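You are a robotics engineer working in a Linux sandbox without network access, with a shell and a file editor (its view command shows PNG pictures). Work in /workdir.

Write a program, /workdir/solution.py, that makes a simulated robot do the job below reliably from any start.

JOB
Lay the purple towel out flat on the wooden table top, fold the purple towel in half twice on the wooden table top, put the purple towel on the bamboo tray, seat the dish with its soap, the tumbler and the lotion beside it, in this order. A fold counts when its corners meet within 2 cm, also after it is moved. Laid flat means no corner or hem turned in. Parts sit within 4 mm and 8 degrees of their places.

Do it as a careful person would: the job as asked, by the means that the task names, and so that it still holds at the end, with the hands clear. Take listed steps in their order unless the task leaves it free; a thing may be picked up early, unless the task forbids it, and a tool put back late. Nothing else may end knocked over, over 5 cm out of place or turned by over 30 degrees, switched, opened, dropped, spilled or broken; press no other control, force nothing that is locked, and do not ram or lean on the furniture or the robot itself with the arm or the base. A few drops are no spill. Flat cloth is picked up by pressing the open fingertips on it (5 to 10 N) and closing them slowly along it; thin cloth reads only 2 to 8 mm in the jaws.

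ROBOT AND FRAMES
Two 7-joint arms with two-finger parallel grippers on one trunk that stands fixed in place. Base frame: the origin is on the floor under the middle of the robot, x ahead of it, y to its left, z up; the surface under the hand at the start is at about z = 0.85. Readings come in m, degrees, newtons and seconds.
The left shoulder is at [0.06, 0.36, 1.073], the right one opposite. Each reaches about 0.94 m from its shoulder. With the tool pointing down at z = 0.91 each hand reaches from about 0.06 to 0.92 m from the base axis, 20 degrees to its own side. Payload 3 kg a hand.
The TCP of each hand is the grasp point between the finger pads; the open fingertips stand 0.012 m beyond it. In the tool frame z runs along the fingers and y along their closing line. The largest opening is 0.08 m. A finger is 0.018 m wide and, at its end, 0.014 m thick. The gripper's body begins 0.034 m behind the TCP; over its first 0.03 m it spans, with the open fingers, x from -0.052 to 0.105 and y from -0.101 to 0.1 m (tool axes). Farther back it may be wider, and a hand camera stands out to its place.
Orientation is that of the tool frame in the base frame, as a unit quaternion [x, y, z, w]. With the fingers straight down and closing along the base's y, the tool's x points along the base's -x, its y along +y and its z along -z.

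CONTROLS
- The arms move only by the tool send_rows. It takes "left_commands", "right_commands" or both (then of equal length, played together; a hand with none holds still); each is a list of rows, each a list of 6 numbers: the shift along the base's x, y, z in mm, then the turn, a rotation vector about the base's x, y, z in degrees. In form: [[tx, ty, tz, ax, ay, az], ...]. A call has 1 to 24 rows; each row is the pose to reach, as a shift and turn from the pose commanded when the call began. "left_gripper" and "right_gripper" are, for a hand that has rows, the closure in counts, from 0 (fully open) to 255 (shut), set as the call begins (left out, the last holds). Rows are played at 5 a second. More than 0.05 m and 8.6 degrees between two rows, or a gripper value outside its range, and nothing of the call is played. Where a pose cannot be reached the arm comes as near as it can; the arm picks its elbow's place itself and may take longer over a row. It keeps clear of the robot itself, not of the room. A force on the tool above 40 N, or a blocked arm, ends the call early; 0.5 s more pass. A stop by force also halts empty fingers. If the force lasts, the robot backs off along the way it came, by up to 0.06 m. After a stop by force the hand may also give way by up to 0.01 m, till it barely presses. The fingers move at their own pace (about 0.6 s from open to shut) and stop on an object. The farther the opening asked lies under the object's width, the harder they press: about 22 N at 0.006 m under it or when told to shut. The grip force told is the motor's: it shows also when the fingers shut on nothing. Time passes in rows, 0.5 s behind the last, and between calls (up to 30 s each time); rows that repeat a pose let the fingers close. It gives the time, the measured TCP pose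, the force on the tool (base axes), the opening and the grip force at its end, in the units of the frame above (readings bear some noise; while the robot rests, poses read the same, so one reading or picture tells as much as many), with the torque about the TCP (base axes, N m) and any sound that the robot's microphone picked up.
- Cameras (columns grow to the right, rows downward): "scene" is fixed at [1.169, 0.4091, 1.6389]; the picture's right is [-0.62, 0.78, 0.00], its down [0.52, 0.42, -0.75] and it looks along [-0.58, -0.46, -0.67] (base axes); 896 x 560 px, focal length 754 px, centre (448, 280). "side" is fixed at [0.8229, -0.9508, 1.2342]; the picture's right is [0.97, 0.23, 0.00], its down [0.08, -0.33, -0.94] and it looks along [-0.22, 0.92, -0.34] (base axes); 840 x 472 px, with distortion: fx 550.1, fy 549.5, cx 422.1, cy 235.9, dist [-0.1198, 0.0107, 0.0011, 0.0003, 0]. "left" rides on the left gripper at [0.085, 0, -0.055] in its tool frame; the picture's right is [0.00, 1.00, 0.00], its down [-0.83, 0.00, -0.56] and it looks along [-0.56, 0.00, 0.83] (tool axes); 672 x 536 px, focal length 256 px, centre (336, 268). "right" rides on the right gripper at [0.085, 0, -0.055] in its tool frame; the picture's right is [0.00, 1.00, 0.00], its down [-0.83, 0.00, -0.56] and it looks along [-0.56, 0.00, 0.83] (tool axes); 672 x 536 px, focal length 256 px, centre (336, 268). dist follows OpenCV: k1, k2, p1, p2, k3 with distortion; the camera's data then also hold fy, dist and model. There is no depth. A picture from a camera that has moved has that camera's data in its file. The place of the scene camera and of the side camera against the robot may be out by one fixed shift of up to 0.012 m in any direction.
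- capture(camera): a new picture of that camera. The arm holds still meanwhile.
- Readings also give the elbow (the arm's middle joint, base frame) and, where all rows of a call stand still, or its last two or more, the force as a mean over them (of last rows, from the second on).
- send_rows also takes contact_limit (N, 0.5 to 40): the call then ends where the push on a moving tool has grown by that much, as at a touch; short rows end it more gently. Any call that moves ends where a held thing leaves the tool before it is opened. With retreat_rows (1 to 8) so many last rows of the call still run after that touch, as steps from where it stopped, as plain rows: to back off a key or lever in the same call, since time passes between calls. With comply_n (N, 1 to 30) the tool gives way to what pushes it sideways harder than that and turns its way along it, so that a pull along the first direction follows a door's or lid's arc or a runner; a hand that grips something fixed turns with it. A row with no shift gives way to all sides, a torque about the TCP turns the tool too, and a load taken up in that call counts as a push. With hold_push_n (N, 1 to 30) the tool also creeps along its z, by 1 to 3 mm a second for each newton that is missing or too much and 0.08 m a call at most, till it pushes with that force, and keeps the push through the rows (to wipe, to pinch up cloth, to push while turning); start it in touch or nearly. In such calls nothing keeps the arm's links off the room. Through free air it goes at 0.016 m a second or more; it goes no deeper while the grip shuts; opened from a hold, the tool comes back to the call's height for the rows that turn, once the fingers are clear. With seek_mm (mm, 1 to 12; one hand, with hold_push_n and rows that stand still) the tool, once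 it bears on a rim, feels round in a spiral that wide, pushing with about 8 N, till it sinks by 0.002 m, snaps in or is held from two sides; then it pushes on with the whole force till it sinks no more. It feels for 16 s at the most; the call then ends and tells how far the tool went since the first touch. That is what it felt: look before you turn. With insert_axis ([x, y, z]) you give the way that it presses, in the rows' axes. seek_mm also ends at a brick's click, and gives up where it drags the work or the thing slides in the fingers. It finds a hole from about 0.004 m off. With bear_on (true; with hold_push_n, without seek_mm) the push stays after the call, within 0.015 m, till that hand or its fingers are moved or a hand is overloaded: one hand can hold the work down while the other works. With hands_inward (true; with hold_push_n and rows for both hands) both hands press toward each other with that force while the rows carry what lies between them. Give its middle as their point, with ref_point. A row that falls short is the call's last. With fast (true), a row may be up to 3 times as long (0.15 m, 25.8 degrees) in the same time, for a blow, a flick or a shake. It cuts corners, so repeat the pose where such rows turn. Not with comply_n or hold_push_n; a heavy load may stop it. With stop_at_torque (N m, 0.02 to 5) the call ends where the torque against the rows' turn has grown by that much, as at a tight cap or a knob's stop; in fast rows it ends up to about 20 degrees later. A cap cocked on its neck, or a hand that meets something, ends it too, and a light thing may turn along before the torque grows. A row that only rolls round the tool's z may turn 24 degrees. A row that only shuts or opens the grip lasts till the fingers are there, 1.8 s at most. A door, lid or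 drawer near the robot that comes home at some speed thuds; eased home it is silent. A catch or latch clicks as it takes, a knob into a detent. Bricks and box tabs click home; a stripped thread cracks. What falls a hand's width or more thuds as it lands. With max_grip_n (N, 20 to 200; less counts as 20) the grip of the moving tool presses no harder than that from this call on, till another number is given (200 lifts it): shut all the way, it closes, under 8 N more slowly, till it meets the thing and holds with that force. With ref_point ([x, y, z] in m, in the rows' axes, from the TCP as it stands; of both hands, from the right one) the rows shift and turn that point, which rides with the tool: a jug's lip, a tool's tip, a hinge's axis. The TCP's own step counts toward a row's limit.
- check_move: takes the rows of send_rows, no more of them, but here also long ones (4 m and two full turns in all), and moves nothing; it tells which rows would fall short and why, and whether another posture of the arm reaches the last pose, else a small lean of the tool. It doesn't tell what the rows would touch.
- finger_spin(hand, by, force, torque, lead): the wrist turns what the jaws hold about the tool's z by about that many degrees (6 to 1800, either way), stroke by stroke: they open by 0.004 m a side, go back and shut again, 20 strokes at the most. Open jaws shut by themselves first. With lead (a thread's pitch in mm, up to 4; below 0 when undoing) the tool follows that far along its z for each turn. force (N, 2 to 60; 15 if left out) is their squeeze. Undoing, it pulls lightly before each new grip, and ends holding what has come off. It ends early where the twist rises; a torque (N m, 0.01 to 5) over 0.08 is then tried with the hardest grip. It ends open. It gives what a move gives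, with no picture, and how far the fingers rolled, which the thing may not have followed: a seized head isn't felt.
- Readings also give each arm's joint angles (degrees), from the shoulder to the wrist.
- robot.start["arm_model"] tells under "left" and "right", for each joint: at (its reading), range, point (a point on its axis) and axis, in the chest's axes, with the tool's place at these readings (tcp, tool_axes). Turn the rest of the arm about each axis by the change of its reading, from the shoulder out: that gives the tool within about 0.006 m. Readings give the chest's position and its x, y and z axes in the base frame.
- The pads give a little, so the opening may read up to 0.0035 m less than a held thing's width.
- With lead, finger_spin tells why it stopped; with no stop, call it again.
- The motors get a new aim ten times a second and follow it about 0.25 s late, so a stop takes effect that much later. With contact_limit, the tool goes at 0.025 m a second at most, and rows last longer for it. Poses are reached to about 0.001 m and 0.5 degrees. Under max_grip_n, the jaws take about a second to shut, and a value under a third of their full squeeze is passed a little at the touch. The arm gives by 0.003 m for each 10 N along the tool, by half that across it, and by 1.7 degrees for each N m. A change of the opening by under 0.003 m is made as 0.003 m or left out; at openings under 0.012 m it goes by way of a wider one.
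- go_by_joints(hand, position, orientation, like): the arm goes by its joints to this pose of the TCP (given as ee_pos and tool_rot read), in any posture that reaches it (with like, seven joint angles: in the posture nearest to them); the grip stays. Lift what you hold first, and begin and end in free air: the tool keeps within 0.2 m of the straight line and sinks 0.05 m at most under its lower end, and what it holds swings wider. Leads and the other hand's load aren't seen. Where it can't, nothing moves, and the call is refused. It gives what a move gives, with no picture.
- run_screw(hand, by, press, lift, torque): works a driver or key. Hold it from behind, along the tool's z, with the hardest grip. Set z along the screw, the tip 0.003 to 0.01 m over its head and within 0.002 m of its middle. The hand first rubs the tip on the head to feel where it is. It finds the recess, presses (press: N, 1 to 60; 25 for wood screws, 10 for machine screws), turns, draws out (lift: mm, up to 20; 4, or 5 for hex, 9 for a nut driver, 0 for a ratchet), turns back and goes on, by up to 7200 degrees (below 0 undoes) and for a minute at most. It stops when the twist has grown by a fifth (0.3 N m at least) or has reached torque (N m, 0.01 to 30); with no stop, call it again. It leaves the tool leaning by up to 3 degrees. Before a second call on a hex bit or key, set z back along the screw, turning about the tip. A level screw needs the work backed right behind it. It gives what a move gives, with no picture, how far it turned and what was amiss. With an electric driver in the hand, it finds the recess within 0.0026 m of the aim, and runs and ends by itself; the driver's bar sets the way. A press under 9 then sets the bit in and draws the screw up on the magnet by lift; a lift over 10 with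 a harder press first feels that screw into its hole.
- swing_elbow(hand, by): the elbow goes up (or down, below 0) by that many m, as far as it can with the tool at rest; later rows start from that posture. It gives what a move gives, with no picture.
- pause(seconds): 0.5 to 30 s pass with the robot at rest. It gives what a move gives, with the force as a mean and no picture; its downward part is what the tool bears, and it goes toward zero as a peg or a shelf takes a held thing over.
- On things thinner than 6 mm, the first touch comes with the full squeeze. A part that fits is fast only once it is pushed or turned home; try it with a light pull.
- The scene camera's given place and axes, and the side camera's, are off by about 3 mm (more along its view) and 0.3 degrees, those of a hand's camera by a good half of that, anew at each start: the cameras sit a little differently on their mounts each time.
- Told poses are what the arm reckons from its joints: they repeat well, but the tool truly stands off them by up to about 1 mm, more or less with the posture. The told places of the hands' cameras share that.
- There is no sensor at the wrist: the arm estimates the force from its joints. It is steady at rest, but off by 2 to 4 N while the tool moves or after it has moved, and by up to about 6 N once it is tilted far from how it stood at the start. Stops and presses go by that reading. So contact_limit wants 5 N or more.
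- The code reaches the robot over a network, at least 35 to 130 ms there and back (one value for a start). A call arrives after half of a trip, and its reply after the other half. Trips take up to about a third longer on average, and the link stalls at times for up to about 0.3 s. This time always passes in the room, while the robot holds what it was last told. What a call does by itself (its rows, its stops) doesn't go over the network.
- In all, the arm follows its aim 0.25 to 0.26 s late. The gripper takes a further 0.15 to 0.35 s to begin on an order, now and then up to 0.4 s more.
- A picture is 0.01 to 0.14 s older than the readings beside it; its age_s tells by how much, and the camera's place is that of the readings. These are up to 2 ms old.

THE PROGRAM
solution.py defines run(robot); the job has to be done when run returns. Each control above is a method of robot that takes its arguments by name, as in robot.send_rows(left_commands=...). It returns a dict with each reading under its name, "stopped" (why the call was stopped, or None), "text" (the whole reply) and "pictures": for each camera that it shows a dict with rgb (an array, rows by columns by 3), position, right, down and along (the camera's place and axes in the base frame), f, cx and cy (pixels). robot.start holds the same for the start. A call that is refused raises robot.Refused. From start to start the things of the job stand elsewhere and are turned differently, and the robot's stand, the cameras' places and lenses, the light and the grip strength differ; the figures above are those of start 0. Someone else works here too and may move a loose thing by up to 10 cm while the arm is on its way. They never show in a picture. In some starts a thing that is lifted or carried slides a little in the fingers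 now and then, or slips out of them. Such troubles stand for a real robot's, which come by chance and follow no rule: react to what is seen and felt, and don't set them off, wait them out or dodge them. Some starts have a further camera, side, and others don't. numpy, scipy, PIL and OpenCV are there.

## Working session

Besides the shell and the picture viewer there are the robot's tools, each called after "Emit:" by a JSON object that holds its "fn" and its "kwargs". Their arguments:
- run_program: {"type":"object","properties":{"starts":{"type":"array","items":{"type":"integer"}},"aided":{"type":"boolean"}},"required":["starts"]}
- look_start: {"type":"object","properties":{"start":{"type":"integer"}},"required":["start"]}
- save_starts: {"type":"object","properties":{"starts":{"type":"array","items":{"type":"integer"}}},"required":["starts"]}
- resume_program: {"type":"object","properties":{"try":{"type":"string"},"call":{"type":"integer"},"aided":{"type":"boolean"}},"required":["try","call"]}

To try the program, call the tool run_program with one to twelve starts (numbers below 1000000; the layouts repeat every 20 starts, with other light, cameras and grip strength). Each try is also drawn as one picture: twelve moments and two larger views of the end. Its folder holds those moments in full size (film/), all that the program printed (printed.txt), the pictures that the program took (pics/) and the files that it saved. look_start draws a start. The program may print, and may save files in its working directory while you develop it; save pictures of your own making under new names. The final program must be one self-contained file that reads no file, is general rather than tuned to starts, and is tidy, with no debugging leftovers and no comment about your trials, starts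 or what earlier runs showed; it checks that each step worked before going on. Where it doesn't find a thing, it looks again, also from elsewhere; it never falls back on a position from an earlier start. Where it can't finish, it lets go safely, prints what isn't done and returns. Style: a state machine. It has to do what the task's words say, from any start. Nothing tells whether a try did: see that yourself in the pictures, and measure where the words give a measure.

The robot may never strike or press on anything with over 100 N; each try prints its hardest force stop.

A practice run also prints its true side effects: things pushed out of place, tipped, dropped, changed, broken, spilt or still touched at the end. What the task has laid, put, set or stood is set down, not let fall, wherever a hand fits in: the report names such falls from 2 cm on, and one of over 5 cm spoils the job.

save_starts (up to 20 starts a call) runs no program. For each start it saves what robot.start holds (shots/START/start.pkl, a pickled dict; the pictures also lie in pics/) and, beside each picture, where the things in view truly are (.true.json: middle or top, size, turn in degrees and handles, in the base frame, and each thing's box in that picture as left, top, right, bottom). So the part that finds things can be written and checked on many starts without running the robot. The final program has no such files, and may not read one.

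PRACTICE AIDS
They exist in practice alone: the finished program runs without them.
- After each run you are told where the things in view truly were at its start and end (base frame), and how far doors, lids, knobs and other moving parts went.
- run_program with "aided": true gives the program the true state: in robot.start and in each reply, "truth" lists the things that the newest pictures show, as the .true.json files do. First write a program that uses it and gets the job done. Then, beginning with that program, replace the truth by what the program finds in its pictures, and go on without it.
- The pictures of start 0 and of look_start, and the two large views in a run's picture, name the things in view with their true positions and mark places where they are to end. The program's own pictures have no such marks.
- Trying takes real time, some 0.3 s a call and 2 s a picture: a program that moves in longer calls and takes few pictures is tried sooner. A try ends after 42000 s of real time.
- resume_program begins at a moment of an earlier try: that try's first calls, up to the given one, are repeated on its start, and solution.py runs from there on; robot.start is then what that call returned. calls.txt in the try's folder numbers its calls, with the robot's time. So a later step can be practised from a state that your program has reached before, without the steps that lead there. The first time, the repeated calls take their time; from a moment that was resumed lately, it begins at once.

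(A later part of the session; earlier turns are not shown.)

```bash
cd /workdir && cat src/c_models.py
```

```text
# ---------------------------------------------------------------- rigid things

@dataclass(frozen=True)
class Place:
    """Where a rigid thing is: the middle of its foot and its turn."""
    origin: np.ndarray
    turn: Rotation

    @staticmethod
    def upright(xy, height, yaw=0.0):
        return Place(lift(xy, height), Rotation.from_euler("z", yaw, degrees=True))

    @property
    def xy(self):
        return self.origin[:2]

    @property
    def height(self):
        return self.origin[2] - TABLE_Z

    @property
    def yaw(self):
        return bearing(self.turn.apply([1, 0, 0]))

    @property
    def lean(self):
        """How fingers lean that come straight from its top."""
        return Pose.measured(self.origin, (self.turn * FINGERS_DOWN).as_quat(), 0).lean

    def of(self, points):
        return self.origin + np.asarray(points) @ self.turn.as_matrix().T

    def nudged(self, by):
        return Place(self.of(by[:3]), self.turn * Rotation.from_rotvec(by[3:]))


def circle(radius, z, centre=(0.0, 0.0)):
    return np.array([[*(centre + radius * heading(angle)), z] for angle in range(0, 360, 10)])


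def rectangle(size, z, centre=(0.0, 0.0)):
    return np.array([[*(centre + vec(*size) * corner / 2), z] for corner in ((1, 1), (-1, 1), (-1, -1), (1, -1))])


def rounded(length, width, radius, z):
    return np.array([[*(vec(x * (length / 2 - radius), y * (width / 2 - radius)) + radius * heading(start + a)), z]
                     for x, y, start in ((1, 1, 0), (-1, 1, 90), (-1, -1, 180), (1, -1, 270))
                     for a in (0, 30, 60, 90)])


def along_loop(corners, spacing, measure=None):
    """Evenly spaced points on a closed polygon, each with the number of its side."""
    measure = corners if measure is None else measure
    lengths = np.linalg.norm(np.roll(measure, -1, 0) - measure, axis=1)
    ends = np.cumsum(lengths)
    run = np.arange(spacing / 2, ends[-1], spacing)
    side = np.searchsorted(ends, run)
    share = 1 - (ends[side] - run) / lengths[side]
    return corners[side] + (np.roll(corners, -1, 0) - corners)[side] * share[:, None], side


def outward(tangents):
    return np.c_[tangents[:, 1], -tangents[:, 0]] / np.linalg.norm(tangents, axis=1, keepdims=True)


PROFILE_STEP = 0.5


def falls(values):
    return values[:, :-2] - values[:, 2:]


def find_edges(shape, place, view, reach):
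    """Outline points of a shape, their normals in the picture, the edge's pixel and its clearness."""
    points, normals = shape.outline(place, view)
    pixels = view.project(place.of(points))
    steps = np.arange(-reach - 1, reach + 1.01, PROFILE_STEP)
    across = pixels[:, None] + normals[:, None] * steps[None, :, None]
    contrast = shape.contrast(view, across, fine=reach < 4)
    steps = steps[1:-1]
    best = 1 + np.argmax((contrast * np.exp(-0.5 * (steps / reach) ** 2))[:, 1:-1], axis=1)
    before, peak, after = (contrast[np.arange(len(points)), best + k] for k in (-1, 0, 1))
    between = np.clip(0.5 * (before - after) / np.minimum(before - 2 * peak + after, -1e-9), -1, 1)
    offsets = steps[best] + PROFILE_STEP * between
    seen = sample(view.clear, across).min(axis=1) > 0.99
    clearness = np.clip(peak, 0, 1) * (peak >= 0.97 * np.maximum(before, after))
    return points[seen], normals[seen], (pixels + normals * offsets[:, None])[seen], clearness[seen]


def all_edges(shape, place, view, reach):
    found = [find_edges(kind, place, view, reach) for kind in (shape, *shape.details)]
    return [np.concatenate(column) for column in zip(*found)]


def misses(place, view, edges):
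    points, normals, pixels, _ = edges
    return np.sum((view.project(place.of(points)) - pixels) * normals, axis=1)


def fit(shape, guess, views, slack, reaches=(8, 5, 3, 2), mount_slack=()):
    """Moves a shape onto its edges in the views; slack is how freely it may shift and turn.

    With mount_slack the camera's seat on the hand is fitted as well.
    Gives the place, the share of the outline that met an edge, and the mount.
    """
    scale = vec(*slack, *mount_slack)
    state = np.zeros(len(scale))

    def placed(state):
        if len(mount_slack):
            for view in views:
                view.remount((state * scale)[6:])
        return guess.nudged((state * scale)[:6])

    def residuals(state):
        place = placed(state)
        parts = [np.sqrt(weight) * misses(place, view, found) for view, found, weight in zip(views, edges, weights)]
        return np.concatenate([*parts, state])

    for reach in reaches:
        edges = [all_edges(shape, placed(state), view, reach) for view in views]
        for tolerance in (reach, reach / 2.5, reach / 4):
            place = placed(state)
            weights = [found[3] / (1 + (misses(place, view, found) / tolerance) ** 2) ** 2
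                       for view, found in zip(views, edges)]
            now = residuals(state)
            slopes = np.array([(residuals(state + 1e-3 * k) - now) / 1e-3 for k in np.eye(len(state))]).T
            state = state - np.linalg.solve(slopes.T @ slopes, slopes.T @ now)
    place = placed(state)
    met = np.concatenate([(abs(misses(place, view, found)) < 1.3) & (found[3] > 0.2)
                          for view, found in zip(views, edges)])
    return place, met.sum() / max(len(met), 30), (state * scale)[6:]


def on_level(slide=0.02, turn=0.3, rise=1e-5):
    return slide, slide, rise, 1e-5, 1e-5, turn


class LitEdges:
    """The borders of narrow top faces, which are brighter than what lies beside them.

    Each loop runs with its face on the left and comes with the spacing of its points.
    """

    def __init__(self, *spaced_loops):
        points, tangents = [], []
        for spacing, loops in spaced_loops:
            for loop in loops:
                on_loop, side = along_loop(loop, spacing)
                points.append(on_loop)
                tangents.append((np.roll(loop, -1, 0) - loop)[side])
        self.points, tangents = np.vstack(points), np.vstack(tangents)
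        self.tangents = tangents / np.linalg.norm(tangents, axis=1, keepdims=True)

    def outline(self, place, view):
        ahead = view.project(place.of(self.points + 0.001 * self.tangents))
        return self.points, outward(view.project(place.of(self.points)) - ahead + 1e-9)

    def contrast(self, view, across, fine):
        green = sample(view.colour[..., 1], across)
        return falls(green) / (0.12 * green.max(axis=1, keepdims=True) + 5)


class Mouth(LitEdges):
    """The inner edge of a deep rim, which only shows from well above."""

    def outline(self, place, view):
        points, normals = super().outline(place, view)
        sight = view.position - place.of(points)
        steep = sight[:, 2] > 0.7 * np.linalg.norm(sight, axis=1)
        return points[steep], normals[steep]


class Tray(LitEdges):
    """The bamboo tray, known by the tops of its walls. The seats lie on its -y side."""
    SIZE = vec(0.25, 0.33)
    WALL, HEIGHT, FLOOR = 0.006, 0.026, 0.006
    DIVIDER_Y = -0.055
    BAY, BAY_SIZE = vec(0.0, 0.0535), vec(0.238, 0.211)
    DISH_SEAT, TUMBLER_SEAT, LOTION_SEAT = vec(-0.068, -0.108), vec(0.019, -0.108), vec(0.088, -0.108)
    details = ()

    def __init__(self):
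        inside = self.SIZE - 2 * self.WALL
        walls = [rectangle(self.SIZE, self.HEIGHT), rectangle(inside, self.HEIGHT)[::-1],
                 rectangle((inside[0], self.WALL), self.HEIGHT, (0, self.DIVIDER_Y))]
        seats = [rectangle((0.095, 0.067), 0.012, self.DISH_SEAT),
                 rectangle((0.087, 0.059), 0.012, self.DISH_SEAT)[::-1],
                 circle(0.03, 0.014, self.TUMBLER_SEAT), circle(0.026, 0.014, self.TUMBLER_SEAT)[::-1],
                 circle(0.02, 0.02, self.LOTION_SEAT), circle(0.016, 0.02, self.LOTION_SEAT)[::-1]]
        super().__init__((0.008, walls), (0.004, seats))

    def contrast(self, view, across, fine):
        covered = np.maximum(sample(view.looks["purple"], across), sample(view.looks["teal"], across))
        return super().contrast(view, across, fine) * (covered.max(axis=1, keepdims=True) < 0.5)

    def search(self, view, grid):
        """The best match of thin bright lines to the walls, anywhere on the grid."""
        points = grid.points(self.HEIGHT)
        lines = cv2.morphologyEx(view.at("light", points), cv2.MORPH_TOPHAT, np.ones((7, 7), np.uint8))
        lines = (np.minimum(lines, 0.25) * view.at("wood", points) * view.sees(points)).astype(np.float32)
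        middle = np.vstack([along_loop(rectangle(self.SIZE - self.WALL, 0), grid.cell)[0],
                            along_loop(rectangle((self.SIZE[0], 1e-4), 0, (0, self.DIVIDER_Y)), 2 * grid.cell)[0]])
        half = round(0.22 / grid.cell)
        best = (-1.0, None)
        for yaw in range(-30, 31, 2):
            pattern = np.zeros((2 * half + 1,) * 2, np.float32)
            cells = np.round(Place.upright((0, 0), 0, yaw).of(middle)[:, :2] / grid.cell).astype(int) + half
            pattern[cells[:, 0], cells[:, 1]] = 1 / len(cells)
            pattern = cv2.GaussianBlur(pattern, (0, 0), 0.8) - cv2.GaussianBlur(pattern, (0, 0), 5)
            match = cv2.filter2D(lines, -1, pattern, borderType=cv2.BORDER_CONSTANT)
            if match.max() > best[0]:
                best = (match.max(), Place.upright(grid.xy(np.unravel_index(match.argmax(), match.shape)), 0, yaw))
        return best[1]


TRAY = Tray()


@dataclass(frozen=True, eq=False)
class Item:
    """One of the goods, long side along x: convex parts from the top down, and marks that show its materials."""
    name: str
    material: str
    parts: tuple
    marks: tuple
    period: int  # The turn after which it looks the same; 0 if it is round.
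    details: tuple = ()

    @property
    def is_round(self):
        return self.period == 0

    @property
    def is_toppled(self):
        return self.period == 360

    @property
    def size(self):
        return np.ptp(np.vstack(self.parts), axis=0)

    def slack(self, slide, turn, rise, tilt=1e-5):
        """How freely a fit may move it. A toppled item may rest on a rim with one end."""
        tilts = (1e-5, 0.15) if self.is_toppled else (tilt, tilt)
        return slide, slide, rise, *tilts, 1e-5 if self.is_round else turn

    def outline(self, place, view):
        points, normals, covers = [], [], []
        for part in self.parts:
            pixels = view.project(place.of(part)).astype(np.float32)
            hull = cv2.convexHull(pixels, returnPoints=False)[:, 0]
            spacing = max(2.0, cv2.arcLength(pixels[hull], True) / 120)
            on_hull, side = along_loop(part[hull], spacing, pixels[hull])
            shown = [all(cv2.pointPolygonTest(cover, pixel.tolist(), True) < -2 for cover in covers)
                     for pixel in view.project(place.of(on_hull))]
            points.append(on_hull[shown])
            normals.append(outward((np.roll(pixels[hull], -1, 0) - pixels[hull])[side])[shown])
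            covers.append(pixels[hull])
        return np.vstack(points), np.vstack(normals)

    def contrast(self, view, across, fine):
        like = sample(view.looks[self.material], across)
        change = np.linalg.norm([falls(sample(view.colour[..., k], across)) for k in range(3)], axis=0)
        ends = ndimage.maximum_filter1d(np.maximum(falls(like), 0), 3, axis=1)
        return change / (change + 15) * (np.minimum(2.5 * ends, 1) + (0.4 if fine else 0.2))

    def likeness(self, view, origins, yaw):
        """For each foot point: how well the marks show there and the surroundings differ."""
        turn = Rotation.from_euler("z", yaw, degrees=True)
        shown = [view.at(material, origins[:, None] + turn.apply(points)).mean(axis=1)
                 for material, points in self.marks]
        material, rim = self.marks[0]
        away = outward(np.roll(rim, -1, 0) - np.roll(rim, 1, 0))
        around = rim + 0.008 * np.c_[away, np.zeros(len(rim))]
        spill = view.at(material, origins[:, None] + turn.apply(around)).mean(axis=1)
        return np.prod(shown, axis=0) * (1 - 0.7 * spill)

    def search(self, view, grid, height, taken):
        """Likely places on the grid, the best first."""
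        shows = cv2.blur(view.at(self.marks[0][0], grid.points(height + self.size[2])), (5, 5)) > 0.3
        origins = grid.points(height)[shows & view.sees(grid.points(height + self.size[2]))]
        for xy in taken:
            origins = origins[np.linalg.norm(origins[:, :2] - xy, axis=1) > 0.042]
        if not len(origins):
            return []
        yaws = list(range(0, self.period, 15)) or [0]
        scores = np.array([self.likeness(view, origins, yaw) for yaw in yaws])
        places = []
        while len(places) < 3 and scores.max() > 0.15:
            turn, spot = np.unravel_index(scores.argmax(), scores.shape)
            places.append(Place.upright(origins[spot, :2], height, yaws[turn]))
            scores[:, np.linalg.norm(origins - origins[spot], axis=1) < 0.02] = 0
        return places


def band(length, width, radius, z):
    return along_loop(rounded(length, width, radius, z), 0.008)[0]


def bevelled(length, width, radius, levels):
    return np.vstack([rounded(length - 2 * inset, width - 2 * inset, radius - inset, z) for inset, z in levels])


def turned(levels):
    return np.vstack([circle(radius, z) for radius, z in levels])


RIB_HEIGHT = 0.009
DISH = Item("dish", "teal",
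            (bevelled(0.084, 0.056, 0.0012, ((0.001, 0), (0, 0.001), (0, 0.017), (0.001, 0.018))),),
            (("teal", band(0.08, 0.052, 0.002, 0.018)),), 180,
            (LitEdges((0.003, [rectangle((0.0765, 0.049), 0.018)[::-1]]),
                      (0.004, [rectangle((0.0035, 0.04), RIB_HEIGHT, (x, 0)) for x in (-0.02, 0, 0.02)])),))
SOAP = Item("soap", "soap",
            (bevelled(0.068, 0.044, 0.008, ((0.007, 0), (0.002, 0.002), (0, 0.007), (0, 0.017), (0.002, 0.022),
                                            (0.007, 0.024))),),
            (("cream", band(0.061, 0.037, 0.006, 0.022)), ("cream", band(0.04, 0.016, 0.006, 0.024))), 180)
TUMBLER = Item("tumbler", "teal", (turned(((0.0245, 0), (0.028, 0.078))),),
               (("teal", circle(0.026, 0.078)), ("teal", circle(0.014, 0.03))), 0,
               (Mouth((0.003, [circle(0.0252, 0.078)[::-1]])),))
LOTION = Item("lotion", "lotion",
              (turned(((0.009, 0.063), (0.009, 0.077), (0.008, 0.078))),
               turned(((0.014, 0), (0.015, 0.002), (0.015, 0.058), (0.0095, 0.062)))),
              (("white", circle(0.0065, 0.078)), ("peach", circle(0.013, 0.058))), 0)
GOODS = (DISH, SOAP, TUMBLER, LOTION)
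GOODS_FLOOR = 0.0055
TOPPLED_GRIP = 0.05
WIDE_REACHES = (16, 12, 8, 5, 3, 2)


def toppled(item, marks):
    """The item on its side, its foot toward x and the point where it is gripped over the origin."""
    parts = tuple(np.c_[TOPPLED_GRIP - part[:, 2], part[:, 1], part[:, 0] + item.size[0] / 2] for part in item.parts)
    return Item("toppled " + item.name, item.material, parts[::-1], marks, 360)


TOPPLED = {TUMBLER: toppled(TUMBLER, (("teal", band(0.07, 0.044, 0.004, 0.038) + [0.011, 0, 0]),)),
           LOTION: toppled(LOTION, (("lotion", band(0.05, 0.024, 0.004, 0.018) + [0.02, 0, 0]),
                                    ("white", circle(0.004, 0.018, (-0.02, 0)))))}


def locate(item, view, grid, taken=()):
    """How sure it is, and where the item is in this view or None. Other things stand at the spots that are taken."""
    best = (0.3, None)
    reaches = WIDE_REACHES if item.is_toppled else WIDE_REACHES[2:]
    for guess in item.search(view, grid, GOODS_FLOOR, taken):
        place, met, _ = fit(item, guess, [view], item.slack(0.01, 0.2, 0.002), reaches)
        score = met * math.sqrt(item.likeness(view, place.origin[None], place.yaw)[0])
        if score > best[0]:
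            best = (score, place)
    return best


def follow(item, rough, view):
    """The item's place in a close view, where it may be tipped on a rim; None if it is not about where it was."""
    best = (0.0, None)
    for doubt, slack, reaches in ((0.0, item.slack(0.005, 0.1, 0.002), (5, 3, 2)),
                                  (0.05, item.slack(0.01, 0.2, 0.002), WIDE_REACHES),
                                  (0.17, item.slack(0.01, 0.2, 0.01, 0.2), (24, 16, *WIDE_REACHES))):
        place, met, _ = fit(item, rough, [view], slack, reaches)
        alike = item.likeness(view, place.origin[None], place.yaw)[0] > 0.1
        if met - doubt > best[0] and met > (0.5 if alike else 0.8):
            best = (met - doubt, place)
    return best[1]


def with_ends_told(place, view):
    """The toppled tumbler's place, from a view off one end. Its outline is alike both ways, but its mouth is dark."""
    length, radius = TUMBLER.size[2], TUMBLER.size[0] / 2
    middle = vec(TOPPLED_GRIP - length / 2, 0, radius)
    near = np.sign(place.turn.inv().apply(view.position - place.of(middle))[0])
    end, top = (np.median(view.at("light", place.of(middle + points))) for points in
                (box([near * length / 2], (-0.008, 0, 0.008), (-0.008, 0, 0.008)),
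                 box((-0.015, 0, 0.015), (-0.016, -0.008, 0.008, 0.016), [0.025])))
    if (end < top - 0.65) == (near < 0):
        return place
    return follow(TOPPLED[TUMBLER], place.nudged(vec(2 * middle[0], 0, 0, 0, 0, math.pi)), view)


def standing_place(item, rough, views):
    """The views tell height poorly, so an item at about the height of a tray's floor is taken to stand on it."""
    place = fit(item, rough, views, item.slack(0.003, 0.05, 0.002), (3, 2))[0]
    if item.is_toppled or abs(place.height - GOODS_FLOOR) > 0.0045 or np.linalg.norm(place.lean) > 3:
        return place
    return fit(item, Place.upright(place.xy, GOODS_FLOOR, place.yaw), views, item.slack(0.003, 0.05, 0.0002), (3, 2))[0]


def held_place(item, view, expected, sideways):
    """Where the held item really is. It may have slid down in the fingers, and about that far along the pads."""
    slack = (sideways, 0.0015, 0.004, 0.005, 12 * sideways, 0.01)
    best = (expected, 0.0)
    for down in (0, 0.005, 0.01):
        place, met, _ = fit(item, expected.nudged(vec(0, 0, -down, 0, 0, 0)), [view], slack)
        if met > best[1] + 0.03:
            best = (place, met)
    return best


def table_edge(view):
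    """The x of the table's near edge: the first long step from the dull floor up to wood. None if not in view."""
    grid = Grid(view.position[:2] - [0.15, 0.3], view.position[:2] + [0.3, 0.3], 0.002)
    points = grid.points(0)
    glow = view.at("light", points) + 2 * view.at("warmth", points)
    step = ndimage.gaussian_filter1d(glow, 1.5, axis=0, order=1) * np.roll(view.at("wood", points), -3, axis=0)
    known = ndimage.minimum_filter1d(view.sees(points), 11, axis=0, mode="constant")
    rows = np.array([np.percentile(row[seen], 35) if seen.sum() > 80 else 0 for row, seen in zip(step, known)])
    if rows.max() < 0.04:
        return None
    first = np.argmax(rows > max(0.04, 0.4 * rows.max()))
    return float(grid.low[0] + grid.cell * (first + rows[first:first + 5].argmax()))
```

```bash
cd /workdir && cat src/e_plan.py
```

```text
# ---------------------------------------------------------------- room for the hand

@dataclass(frozen=True)
class Block:
    """An upright box or cylinder that reaches from the table up to its top."""
    place: Place
    size: np.ndarray
    top: float
    is_round: bool = False

    @staticmethod
    def around(item, place):
        return Block(Place.upright(place.xy, 0, place.yaw), item.size[:2], place.height + item.size[2], item.is_round)

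    def distance(self, points):
        local = abs(self.place.turn.inv().apply(points - self.place.origin)[:, :2])
        if self.is_round:
            beside = np.linalg.norm(local, axis=1) - self.size[0] / 2
        else:
            beside = (local - self.size / 2).max(axis=1)
        return np.maximum(beside, points[:, 2] - TABLE_Z - self.top).min()


def tray_blocks(tray):
    """The walls, the divider and the folded towel."""
    x, y = (Tray.SIZE - Tray.WALL) / 2
    across, along = vec(Tray.SIZE[0], Tray.WALL), vec(Tray.WALL, Tray.SIZE[1])
    parts = [((0, y), across, Tray.HEIGHT), ((0, -y), across, Tray.HEIGHT), ((0, Tray.DIVIDER_Y), across, Tray.HEIGHT),
             ((x, 0), along, Tray.HEIGHT), ((-x, 0), along, Tray.HEIGHT), (Tray.BAY, Tray.BAY_SIZE - 0.03, 0.045)]
    return [Block(Place.upright(tray.of([*centre, 0])[:2], 0, tray.yaw), size, top) for centre, size, top in parts]


def hand_points(opening):
    """Points on the underside of the hand, in the tool's axes."""
    body = [box((-0.028, 0, 0.028), np.linspace(-0.102, 0.102, 21), (-0.034, -0.06)),
            box((-0.052, -0.04), (-0.018, 0, 0.018), (-0.038, -0.06)),
            box(np.linspace(0.04, 0.106, 7), (-0.016, 0, 0.016), (-0.037,))]
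    fingers = [box((-0.009, 0, 0.009), side * (opening / 2 + thick * vec(0, 0.5, 1)), (z,)) for side in (-1, 1)
               for thick, z in ((0.014, FINGERTIP), (0.014, -0.005), (0.021, -0.012), (0.027, -0.018))]
    return np.vstack(body + fingers)


def room(points, blocks):
    return min(block.distance(points) for block in blocks)


def in_hand(pose, points):
    return pose.point + pose.rotation.apply(points)


@dataclass(frozen=True)
class Grasp:
    """How the right hand takes an item and how it is turned at the seat."""
    item: Item
    above_foot: float
    width: float
    turn: float = 0.0
    along: float = 0.0
    pitch: float = 0.0
    pick_yaw: float = 0.0
    seat_yaw: float = 0.0
    gap: float = 0.0

    def yaws(self, place):
        if self.item.is_round:
            return range(-60, 151, 30)
        first = wrap(place.yaw + self.turn, 180, -15)
        return [yaw for yaw in (first, first + 180) if yaw < 160]

    def pose(self, place, near_yaw):
        yaw = near_yaw if self.item.is_round else wrap(place.yaw + self.turn, 180, near_yaw)
        dip = 0.007 * abs(math.sin(math.radians(self.pitch)))
        point = place.of([self.along, 0, self.above_foot + dip])
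        return Pose(point[:2], point[2] - TABLE_Z, yaw, place.lean + self.pitch * heading(yaw))


GRASPS = (Grasp(DISH, 0.02, 0.056),
          Grasp(SOAP, 0.025, 0.044), Grasp(SOAP, 0.025, 0.068, turn=90),
          Grasp(TUMBLER, 0.064, 0.056),
          Grasp(LOTION, 0.049, 0.03), Grasp(LOTION, 0.057, 0.03), Grasp(LOTION, 0.0765, 0.018),
          *(Grasp(TOPPLED[TUMBLER], 0.036, 0.053 - 0.09 * along, along=along) for along in (0, 0.03, -0.016)),
          Grasp(TOPPLED[LOTION], 0.018, 0.03), Grasp(TOPPLED[LOTION], 0.018, 0.03, along=0.032))
WIDE_GAP, NARROW_GAP = 0.015, 0.008


def grasps_of(item):
    return [grasp for grasp in GRASPS if grasp.item is item]


def plan_grasp(item, place, seat, blocks, avoid):
    """The grasp that leaves most room at both ends with little turning and leaning."""
    def merit(grasp, at, yaw, gap):
        pose = grasp.pose(at, yaw)
        clear = room(in_hand(pose, hand_points(grasp.width + gap)), blocks)
        short = 300 * max(0.0, -spare_reach(RIGHT, pose.moved(up=0.04)))
        hidden = room(lift([at.xy - 0.055 * heading(yaw)], 0.065), blocks) < 0.008
        return 1000 * min(clear, 0.005) + 100 * min(clear, 0.02) - short - 2 * hidden

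    best = (-np.inf, None)
    for (rank, grasp), pitch in itertools.product(enumerate(grasps_of(item)), (0, -10, 10, -20, 20, -30, 30)):
        grasp = replace(grasp, pitch=pitch)
        picks = {(yaw, gap): merit(grasp, place, yaw, gap) - 1.5 * (gap == NARROW_GAP)
                 for yaw in grasp.yaws(place) for gap in (WIDE_GAP, NARROW_GAP)}
        puts = {yaw: merit(grasp, seat, yaw, NARROW_GAP) for yaw in grasp.yaws(seat)}
        for ((pick_yaw, gap), pick), (seat_yaw, put) in itertools.product(picks.items(), puts.items()):
            effort = abs(pitch) / 15 + abs(pick_yaw - seat_yaw) / 90 + abs(seat_yaw - 60) / 200 + 3 * rank
            tried = sum(1 + (other.pitch == pitch) + (other.along == grasp.along) for other in avoid
                        if other.item is item and abs(other.pick_yaw - pick_yaw) < 15)
            score = pick + put - effort - 7 * tried
            if score > best[0]:
                best = (score, replace(grasp, pick_yaw=pick_yaw, seat_yaw=seat_yaw, gap=gap))
    return best[1]


def passing_height(start, end, points, blocks):
    """The lowest height at which these points of the tool pass over everything on the way."""
    height = max(start.height, end.height)
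    way = [start.toward(end, share) for share in np.linspace(0, 1, 25)]
    while height < 0.25 and any(room(in_hand(within_reach(RIGHT, pose.at(height)), points), blocks) < 0.015
                                for pose in way):
        height += 0.01
    return height
```

```bash
cd /workdir && sed -n 1,400p src/f_job.py
```

```text
# ---------------------------------------------------------------- the job

AHEAD = vec(1, 0)
LAYER = 0.005
ONE_PINCHED_LAYER = (0.0028, 0.0054)
# By the number of layers: how far a hem stands out over the table's edge to be gripped by its faces.
OVERHANG = {1: 0.024, 2: 0.021, 4: 0.03}
# For one and two layers: what a hand's aim allows, ahead and to the left, for the layers' creep in later steps.
ALLOWANCE = {1: {LEFT: vec(0.003, 0.008), RIGHT: vec(-0.003, 0.008)}, 2: dict.fromkeys(BOTH, vec(-0.002, -0.002))}
# The hand's way into the bay and out of it: distance ahead of the middle, height, lean.
INTO_BAY = ((0.13, 0.21, 30), (0.12, 0.18, 35), (0.06, 0.16, 40), (0.01, 0.115, 40), (-0.035, 0.08, 40),
            (-0.053, 0.072, 40))
OUT_OF_BAY = ((-0.078, 0.097, 40), (-0.088, 0.14, 20))
NO_TOE, TOE_IN, TOE_LEFT_OUT = {LEFT: 0, RIGHT: 0}, {LEFT: 8, RIGHT: 8}, {LEFT: -30, RIGHT: 8}
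STEPS = ("lay the towel flat", "fold it once", "fold it twice", "put it on the tray",
         *("seat the " + item.name for item in GOODS))


def abreast(places, height, ahead=AHEAD, lean=0, toe_in=NO_TOE):
    """The hands side by side, cameras outward, jaws closing along the way ahead."""
    return reachable({hand: Pose(xy, height, bearing(ahead) - 90 * SIDE[hand],
                                 lean * ahead - SIDE[hand] * toe_in[hand] * left_of(ahead))
                      for hand, xy in places.items()})


def pair(x, y, half_gap):
    return {hand: vec(x, y + side * half_gap) for hand, side in SIDE.items()}


def scooping(places, height, toe_in, opening=FULL_OPENING, lean=45):
    """The leaning poses in which the tips of the lower fingers are at these places."""
    poses = abreast(places, height, AHEAD, lean, toe_in)
    tips = {hand: pose.rotation.apply([0, -SIDE[hand] * opening / 2, FINGERTIP]) for hand, pose in poses.items()}
    return {hand: pose.moved(-tips[hand][:2], -tips[hand][2]) for hand, pose in poses.items()}


class Job:
    """Each state is a method that checks its own result and returns the next state."""
    TRIES = 6

    def __init__(self, robot):
        self.robot = robot
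        self.arms = Arms(robot)
        self.mount = {hand: np.zeros(6) for hand in BOTH}
        self.wood = dict.fromkeys(BOTH)
        self.todo = STEPS
        self.edge = self.tray = self.towel = self.hem = self.depth = None
        self.smoothed = self.rubbed_in = False
        self.places = {}
        self.overview = self.grasp = self.held = None
        self.failed_grasps = []

    def run(self, state):
        visits = Counter()
        while state:
            visits[state, self.todo] += 1
            only_looks = state in (self.size_up, self.check_flat, self.find_item, self.check_seat)
            if visits[state, self.todo] > self.TRIES * (2 if only_looks else 1):
                break
            try:
                state = state()
            except (StepFailed, ValueError, self.robot.Refused) as trouble:
                print(f"{state.__name__}: {trouble}")
                self.let_go()
                if state not in (self.survey, self.review):
                    state = self.size_up if "put it on the tray" in self.todo else self.find_item
        self.let_go()
        print("Not done: " + ", ".join(self.todo) if self.todo else "Done.")

    def done(self, step):
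        """This step holds now; those after it are still to do."""
        self.todo = STEPS[STEPS.index(step) + 1:]

    def let_go(self):
        """Sets down whatever is held, opens the jaws and lifts both hands clear."""
        arms = self.arms
        try:
            holding = [hand for hand in BOTH if arms.reply[hand + "_grasp_force"] > 5 and arms.opening(hand) > 0.0015]
            if holding:
                lower = {hand: replace(arms.pose[hand], xy=np.maximum(arms.pose[hand].xy, [self.edge + 0.1, -1]))
                         for hand in holding}
                arms.try_move(lower)
                arms.try_move(at_height(lower, 0.025), contact_limit=6)
                arms.stay(holding, 2, jaws=max(arms.opening(hand) for hand in holding) + NARROW_GAP)
            clear = reachable({hand: Pose(pose.xy, max(pose.height, 0.18), pose.yaw)
                               for hand, pose in arms.pose.items()})
            arms.try_move({hand: arms.pose[hand].moved(up=0.03) for hand in BOTH}, clear)
            arms.stay(BOTH, jaws=FULL_OPENING)
            for hand in BOTH:
                if arms.is_twisted(hand):
                    arms.untwist(hand, within_reach(hand, Pose(clear[hand].xy, 0.25, -45 * SIDE[hand])))
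        except self.robot.Refused as trouble:
            print(f"could not clear the hands: {trouble}")

    def look(self, hand):
        self.arms.come_to_rest()
        picture = self.robot.capture(camera=hand)["pictures"][hand]
        view = View(picture, self.arms.pose[hand], self.arms.opening(hand), self.mount[hand], self.wood[hand])
        self.wood[hand] = view.wood
        return view

    # ------------------------------------------------------------ finding the way about

    def survey(self):
        """Finds the tray and the table's edge, and with them how the right camera sits on its hand."""
        for x, y in ((0.5, -0.27), (0.6, -0.2), (0.44, -0.4)):
            self.arms.move({RIGHT: Pose(vec(x, y), 0.32), LEFT: Pose(vec(x, y + 0.58), 0.32)}, jaws=FULL_OPENING)
            views = [self.look(RIGHT)]
            self.edge = table_edge(views[0])
            if self.find_tray(views[0]) and self.edge:
                break
        else:
            raise StepFailed("the tray or the table's edge is not in view")
        self.towel = towel_outline([self.look(LEFT)], self.table_grid(0.003), 0.015)
        for pose in (Pose(vec(self.edge + 0.1, self.tray.xy[1]), 0.22), Pose(self.tray.xy - [0.06, 0.03], 0.17, 90)):
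            self.arms.move(reachable({RIGHT: pose}))
            views.append(self.look(RIGHT))
        self.tray, met, mount = fit(TRAY, self.tray, views, on_level(), (6, 4, 3, 2), [0.002] * 3 + [0.003] * 3)
        if met < 0.6:
            raise StepFailed("the views of the tray disagree")
        self.mount[RIGHT] = mount
        self.edge = table_edge(views[1]) or self.edge
        return self.bring_towel

    def table_grid(self, cell):
        return Grid(vec(self.edge - 0.06, -0.6), vec(self.edge + 0.5, 0.8), cell)

    def find_tray(self, view):
        """Follows the tray from where it was, or searches for it; True if it was seen."""
        def guesses():
            if self.tray:
                yield self.tray
            yield TRAY.search(view, Grid(vec(0.3, -0.75), vec(1.1, 0.25), 0.002))

        for guess in guesses():
            place, met, _ = fit(TRAY, guess, [view], on_level(), (5, 3, 2))
            if met > 0.45:
                self.tray = place
                return True
        return False

    @property
    def lane(self):
        """The y along which the towel is spread: beside the tray and within reach of both hands."""
        return float(np.clip(0.0, self.tray.xy[1] + 0.35, self.tray.xy[1] + 0.38))

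    @property
    def near_lane(self):
        """The y along which the folded towel lies."""
        return self.tray.xy[1] + 0.305

    def see_towel(self, poses, height):
        """The towel's outline from these poses; from higher up if it isn't wholly in view."""
        for up in (0.0, 0.08, 0.16):
            self.arms.move(reachable({hand: pose.moved(up=up) for hand, pose in poses.items()}), jaws=FULL_OPENING)
            views = [self.look(hand) for hand in poses]
            rough = towel_outline(views, self.table_grid(0.003), height)
            if rough:
                close = Grid(rough.centre - 0.28, rough.centre + 0.28, 0.001)
                self.towel = towel_outline(views, close, height) or rough
                if self.towel.whole:
                    return views
        raise StepFailed("the towel is not wholly in view")

    def see_from_both_sides(self, x, y, layers):
        return self.see_towel(abreast(pair(self.edge + x, y, 0.09), 0.2 - 0.015 * layers), layers * LAYER)

    # ------------------------------------------------------------ handling cloth

    def hover(self, poses, jaws, height):
        """Brings the hands over these poses and makes sure that the towel is still where it was."""
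        self.arms.move(reachable({hand: pose.moved(up=0.075) for hand, pose in poses.items()}), jaws=jaws)
        if not self.towel.still_there([self.look(hand) for hand in poses], height, self.edge):
            raise StepFailed("the towel has been moved")

    def touch_down(self, poses, jaws, force):
        """Presses the fingertips on the cloth, whose top the poses give."""
        self.arms.move({hand: pose.moved(up=FINGERTIP + 0.02) for hand, pose in poses.items()},
                       {hand: pose.moved(up=FINGERTIP) for hand, pose in poses.items()}, jaws=jaws)
        self.arms.stay(poses, 4, hold_push_n=force)

    def pinch(self, poses, jaws, force):
        self.touch_down(poses, jaws, force)
        self.arms.stay(poses, 3, hold_push_n=force, jaws=0)
        self.arms.try_move(self.arms.raised(poses, 0.004), jaws=0)

    def unpinch(self, hands, jaws):
        """Opens the jaws while they press on the cloth, which draws the pinch flat."""
        self.arms.stay(hands, 3, hold_push_n=4)
        self.arms.stay(hands, 3, hold_push_n=4, jaws=jaws)

    def pinch_top_layer(self, poses, jaws):
        """Pinches with both hands till each holds one layer. A layer under it is shed by gripping higher."""
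        arms = self.arms
        self.pinch(poses, jaws, 5)
        for _ in range(6):
            empty = [hand for hand in BOTH if arms.opening(hand) < min(ONE_PINCHED_LAYER)]
            thick = [hand for hand in BOTH if arms.opening(hand) > max(ONE_PINCHED_LAYER)]
            if empty:
                jaws += 0.002
                self.pinch({hand: poses[hand] for hand in empty}, jaws, 6)
            elif thick:
                arms.stay(thick, jaws=0.026)
                arms.move(arms.raised(thick, 0.004))
                arms.stay(thick, jaws=0)
            else:
                return
        raise StepFailed("the hem's corners could not be pinched alone")

    def slide(self, starts, way, jaws):
        """Moves the cloth over the table under the fingertips."""
        arms = self.arms
        self.touch_down(starts, jaws, 7)
        level = [reachable({hand: pose.at(arms.pose[hand].height) for hand, pose in station.items()})
                 for station in way]
        arms.try_move(*level, step=0.016, hold_push_n=7)
        arms.move(arms.raised(starts, 0.05))

    def overhang(self, layers):
        """How far the near hem stands out over the table's edge. A single layer droops there, so its far hem tells."""
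        near, far = self.towel.hem(NEAR), self.towel.hem(FAR)
        seen = {hand: self.edge - near[hand][0] for hand in BOTH}
        return {hand: max(out, self.edge + self.depth[hand] - far[hand][0]) if layers == 1 and out > 0.002 else out
                for hand, out in seen.items()}

    def draw_to(self, overhang, layers):
        """Slides the towel by its leading corners till its near hem stands out that far."""
        astray = self.towel.centre[1] - self.lane if layers == 1 else 0.0
        aside = -np.clip(astray, -0.04, 0.04) if abs(astray) > 0.03 else 0.0
        shifts = {hand: vec(now - overhang, aside) for hand, now in self.overhang(layers).items()}
        if shifts[LEFT][0] + shifts[RIGHT][0] > 0.012:
            spots = {hand: vec(min(x - 0.05, farthest_x(hand, y) - shifts[hand][0]), y)
                     for hand, (x, y) in self.towel.hem(FAR).items()}
        else:
            spots = {hand: vec(max(x + 0.06, self.edge + 0.05, self.edge + 0.03 - shifts[hand][0]), y)
                     for hand, (x, y) in self.towel.hem(NEAR).items()}
        before, after = spots[LEFT] - spots[RIGHT], spots[LEFT] + shifts[LEFT] - spots[RIGHT] - shifts[RIGHT]
        slack = np.linalg.norm(before) - np.linalg.norm(after)
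        shifts = {hand: shifts[hand] + [0, SIDE[hand] * slack / 2] for hand in BOTH}
        starts = abreast(spots, layers * LAYER, toe_in=TOE_IN)
        self.hover(starts, 0.03, layers * LAYER)
        self.slide(starts, [{hand: pose.moved(shifts[hand]) for hand, pose in starts.items()}], 0.03)

    def scoop(self, hem, toe_in, layers):
        """Grips what stands out over the table's edge by its faces; the lower fingers come up from below."""
        arms = self.arms
        before = {hand: vec(min(x, self.edge - 0.02) - 0.016, y) for hand, (x, y) in hem.items()}
        under = {hand: vec(self.edge - 0.005, y) for hand, (_, y) in hem.items()}
        above = scooping(before, 0.035, toe_in, lean=22)
        wide, shut = scooping(under, 0.004, toe_in), scooping(under, 0.004, toe_in, 0.008 + 0.0015 * layers)
        arms.move(above, scooping(before, -0.03, toe_in), jaws=FULL_OPENING)
        arms.move(scooping(under, -0.03, toe_in), wide, step=0.012)
        arms.send({hand: [wide[hand].toward(shut[hand], share) for share in (0.1, 0.4, 0.7, 1, 1, 1)]
                   for hand in hem}, jaws=0)
        if min(arms.opening(hand) for hand in hem) < 0.0019 * layers - 0.0003:
            arms.send({hand: [shut[hand].toward(wide[hand], share) for share in (0.4, 0.7, 1)] for hand in hem},
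                      jaws=FULL_OPENING)
            arms.move(scooping(before, 0, toe_in), above)
            raise StepFailed("not all layers were caught")

    def take_near_hem(self, layers, height):
        """Brings the near hem over the table's edge and lifts it by its corners. Gives how the hands are toed."""
        for _ in range(4):
            beyond = vec(*self.overhang(layers).values()) - OVERHANG[layers]
            if beyond.min() > -0.006 and beyond.max() < 0.009 and np.ptp(beyond) < 0.01:
                break
            self.draw_to(OVERHANG[layers], layers)
            self.see_from_both_sides(0.12, self.towel.centre[1], layers)
        else:
            raise StepFailed("the hem could not be brought over the table's edge")
        hem = self.towel.hem(NEAR)
        # Close before its shoulder the left arm can only lean the hand with the wrist turned aside.
        toe_in = TOE_LEFT_OUT if layers == 1 and stretch(LEFT, hem[LEFT]) < 0.34 else TOE_IN
        self.scoop(hem, toe_in, layers)

        def holding(x, height, lean):
            places = {hand: vec(self.edge + x, self.arms.pose[hand].xy[1]) for hand in BOTH}
            return abreast(places, height, AHEAD, lean, toe_in)

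        self.arms.move(holding(0.012, 0.075, 25), holding(0.02, height + 0.02, 0), holding(0.06, height, 0), step=0.02)
        self.check_held(BOTH)
        return toe_in

    def check_held(self, hands):
        if min(self.arms.opening(hand) for hand in hands) < 0.001:
            raise StepFailed("the towel slipped out of a hand")

    def let_hem_down(self, hands, ahead):
        """Opens the jaws and strokes the upright hem flat."""
        arms = self.arms
        arms.stay(hands, jaws=0.04)
        arms.move(arms.raised(hands, 0.003, 0.04 * ahead), step=0.02)
        arms.move(arms.raised(hands, 0.06, 0.005 * ahead))

    def fold_over(self, length, layers):
        """Takes the near hem, draws the towel within easy reach and lays that hem on the far one."""
        arms, edge = self.arms, self.edge
        toe_in = self.take_near_hem(layers, length / 2)
        y, middle = self.towel.meeting_point(NEAR, layers)[0][1], self.towel.centre[1]
        offsets = {hand: vec(-out, arms.pose[hand].xy[1] - y) + ALLOWANCE[layers][hand]
                   for hand, out in self.overhang(layers).items()}
        ahead_of_hands = Grid(vec(edge + 0.11, middle - 0.22), vec(edge + 0.4, middle + 0.22), 0.001)
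        lying = towel_outline([self.look(hand) for hand in BOTH], ahead_of_hands, layers * LAYER)
        if not lying:
            raise StepFailed("the far hem is not in view")
        far, ahead = lying.meeting_point(FAR, layers)

        def holding(short, height):
            places = {hand: far + (along - short) * ahead + beside * left_of(ahead)
                      for hand, (along, beside) in offsets.items()}
            return abreast(places, height, ahead, 0, toe_in)

        low = FINGERTIP + 0.002 + 0.012 * layers
        arms.move(holding(0.046, low + 0.047), holding(0, low), step=0.015)
        self.check_held(BOTH)
        self.let_hem_down(BOTH, ahead)
        self.see_from_both_sides(far[0] - edge - length / 4, middle, 2 * layers)

    def lay_out(self):
        """Lets the held towel hang beyond the table's edge and draws it onto the top."""
        arms = self.arms
        half_gap = np.linalg.norm(arms.pose[LEFT].xy - arms.pose[RIGHT].xy) / 2

        def holding(x, height):
            return abreast(pair(self.edge + x, self.lane, half_gap), height)

        arms.move(at_height(arms.pose, 0.18), holding(0.06, 0.37), holding(-0.04, 0.37), step=0.035)
        arms.move(holding(-0.04, 0.31), step=0.03, dwell=1)
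        self.check_held(BOTH)
        end = holding(0.35, 0.022)
        for hand, pose in end.items():
            roll = math.radians(abs(pose.lean[0]))
            end[hand] = pose.at(max(pose.height, 0.016 + 0.102 * math.sin(roll) - 0.034 * math.cos(roll)))
        arms.try_move(holding(0.06, 0.28), end, step=0.03)

    # ------------------------------------------------------------ the towel

    def size_up(self):
        """Looks at what has become of the towel and picks the step that fits its shape."""
        y = np.clip(self.towel.centre[1] if self.towel else self.lane, self.lane - 0.1, self.lane + 0.12)
        self.see_from_both_sides(0.16, y, 1)
        towel = self.towel
        if "fold it twice" not in self.todo and towel.area < 0.36 * TOWEL_AREA:
            return self.draw_packet if towel.centre[1] > self.near_lane - 0.12 else self.check_bay
        if "fold it once" not in self.todo and towel.measures(TOWEL_LENGTH / 2, TOWEL_WIDTH, 0.03, True):
            return self.turn_strip if towel.size[0] < towel.size[1] else self.fold_twice
        self.todo = STEPS
        return self.check_flat if towel.lies_open else self.bring_towel

    def see_bundle(self):
        """The free hem on top of the bundle, from its right corner to its left."""
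        middle = self.towel.centre if self.towel else vec(self.edge + 0.15, self.lane + 0.2)
        self.arms.move({RIGHT: Pose(vec(self.edge + 0.11, min(self.lane, middle[1]) - 0.22), 0.18, 90)})
        for _ in range(2):
            back = max(0.0, self.towel.size[0] / 2 - 0.07) if self.towel else 0.0
            view, = self.see_towel({LEFT: Pose(middle + [0.04 - back, 0], 0.17)}, 0.02)
            if np.linalg.norm(self.towel.centre - middle) < 0.04:
                break
            middle = self.towel.centre
        hem = top_hem(view, self.towel, 0.024)
        return self.towel.corners[1:3] if hem is None else hem[[0, -1]]

    def bring_towel(self):
        """Slides the bundle within reach of both hands."""
        right, left = self.hem = self.see_bundle()
        if stretch(RIGHT, right) > 0.77 or stretch(LEFT, left) > 0.77:
            ahead = -left_of(unit(left - right))
            start = {LEFT: Pose((right + left) / 2 - 0.025 * ahead, 0.025, bearing(ahead))}
            self.hover(start, 0.04, 0.02)
            self.slide(reachable(start), [{LEFT: Pose(vec(self.edge + 0.12, self.lane + 0.05), 0)}], 0.04)
            self.towel = self.towel.moved(self.arms.pose[LEFT].xy - start[LEFT].xy)
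            self.hem = self.see_bundle()
        return self.spread_towel

    def spread_towel(self):
        """Takes the top hem by its corners and lays the towel out."""
        arms = self.arms
        right, left = self.hem
        along = unit(left - right)
        ahead = -left_of(along)
        spots = {LEFT: left - 0.019 * along - 0.03 * ahead, RIGHT: right + 0.022 * along - 0.025 * ahead}
        grips = abreast(spots, 0.016, ahead)
        self.hover(grips, 0.03, 0.016)
        self.pinch_top_layer(grips, 0.03)
        arms.move(arms.raised(BOTH, 0.045), step=0.03)
        self.check_held(BOTH)
        self.lay_out()
        low = [hand for hand in BOTH if arms.pose[hand].height < 0.025 and abs(arms.pose[hand].lean[0]) < 12]
        if low:
            self.unpinch(low, 0.032)
        arms.stay(BOTH, jaws=0.035)
        arms.move(arms.raised(BOTH, 0.06, (-0.02, 0)))
        self.smoothed = False
        return self.check_flat

    def check_flat(self):
        """Flat means full size, all of it on the table, and the same corners seen from both sides."""
        views = self.see_from_both_sides(0.18, self.lane, 1)
```

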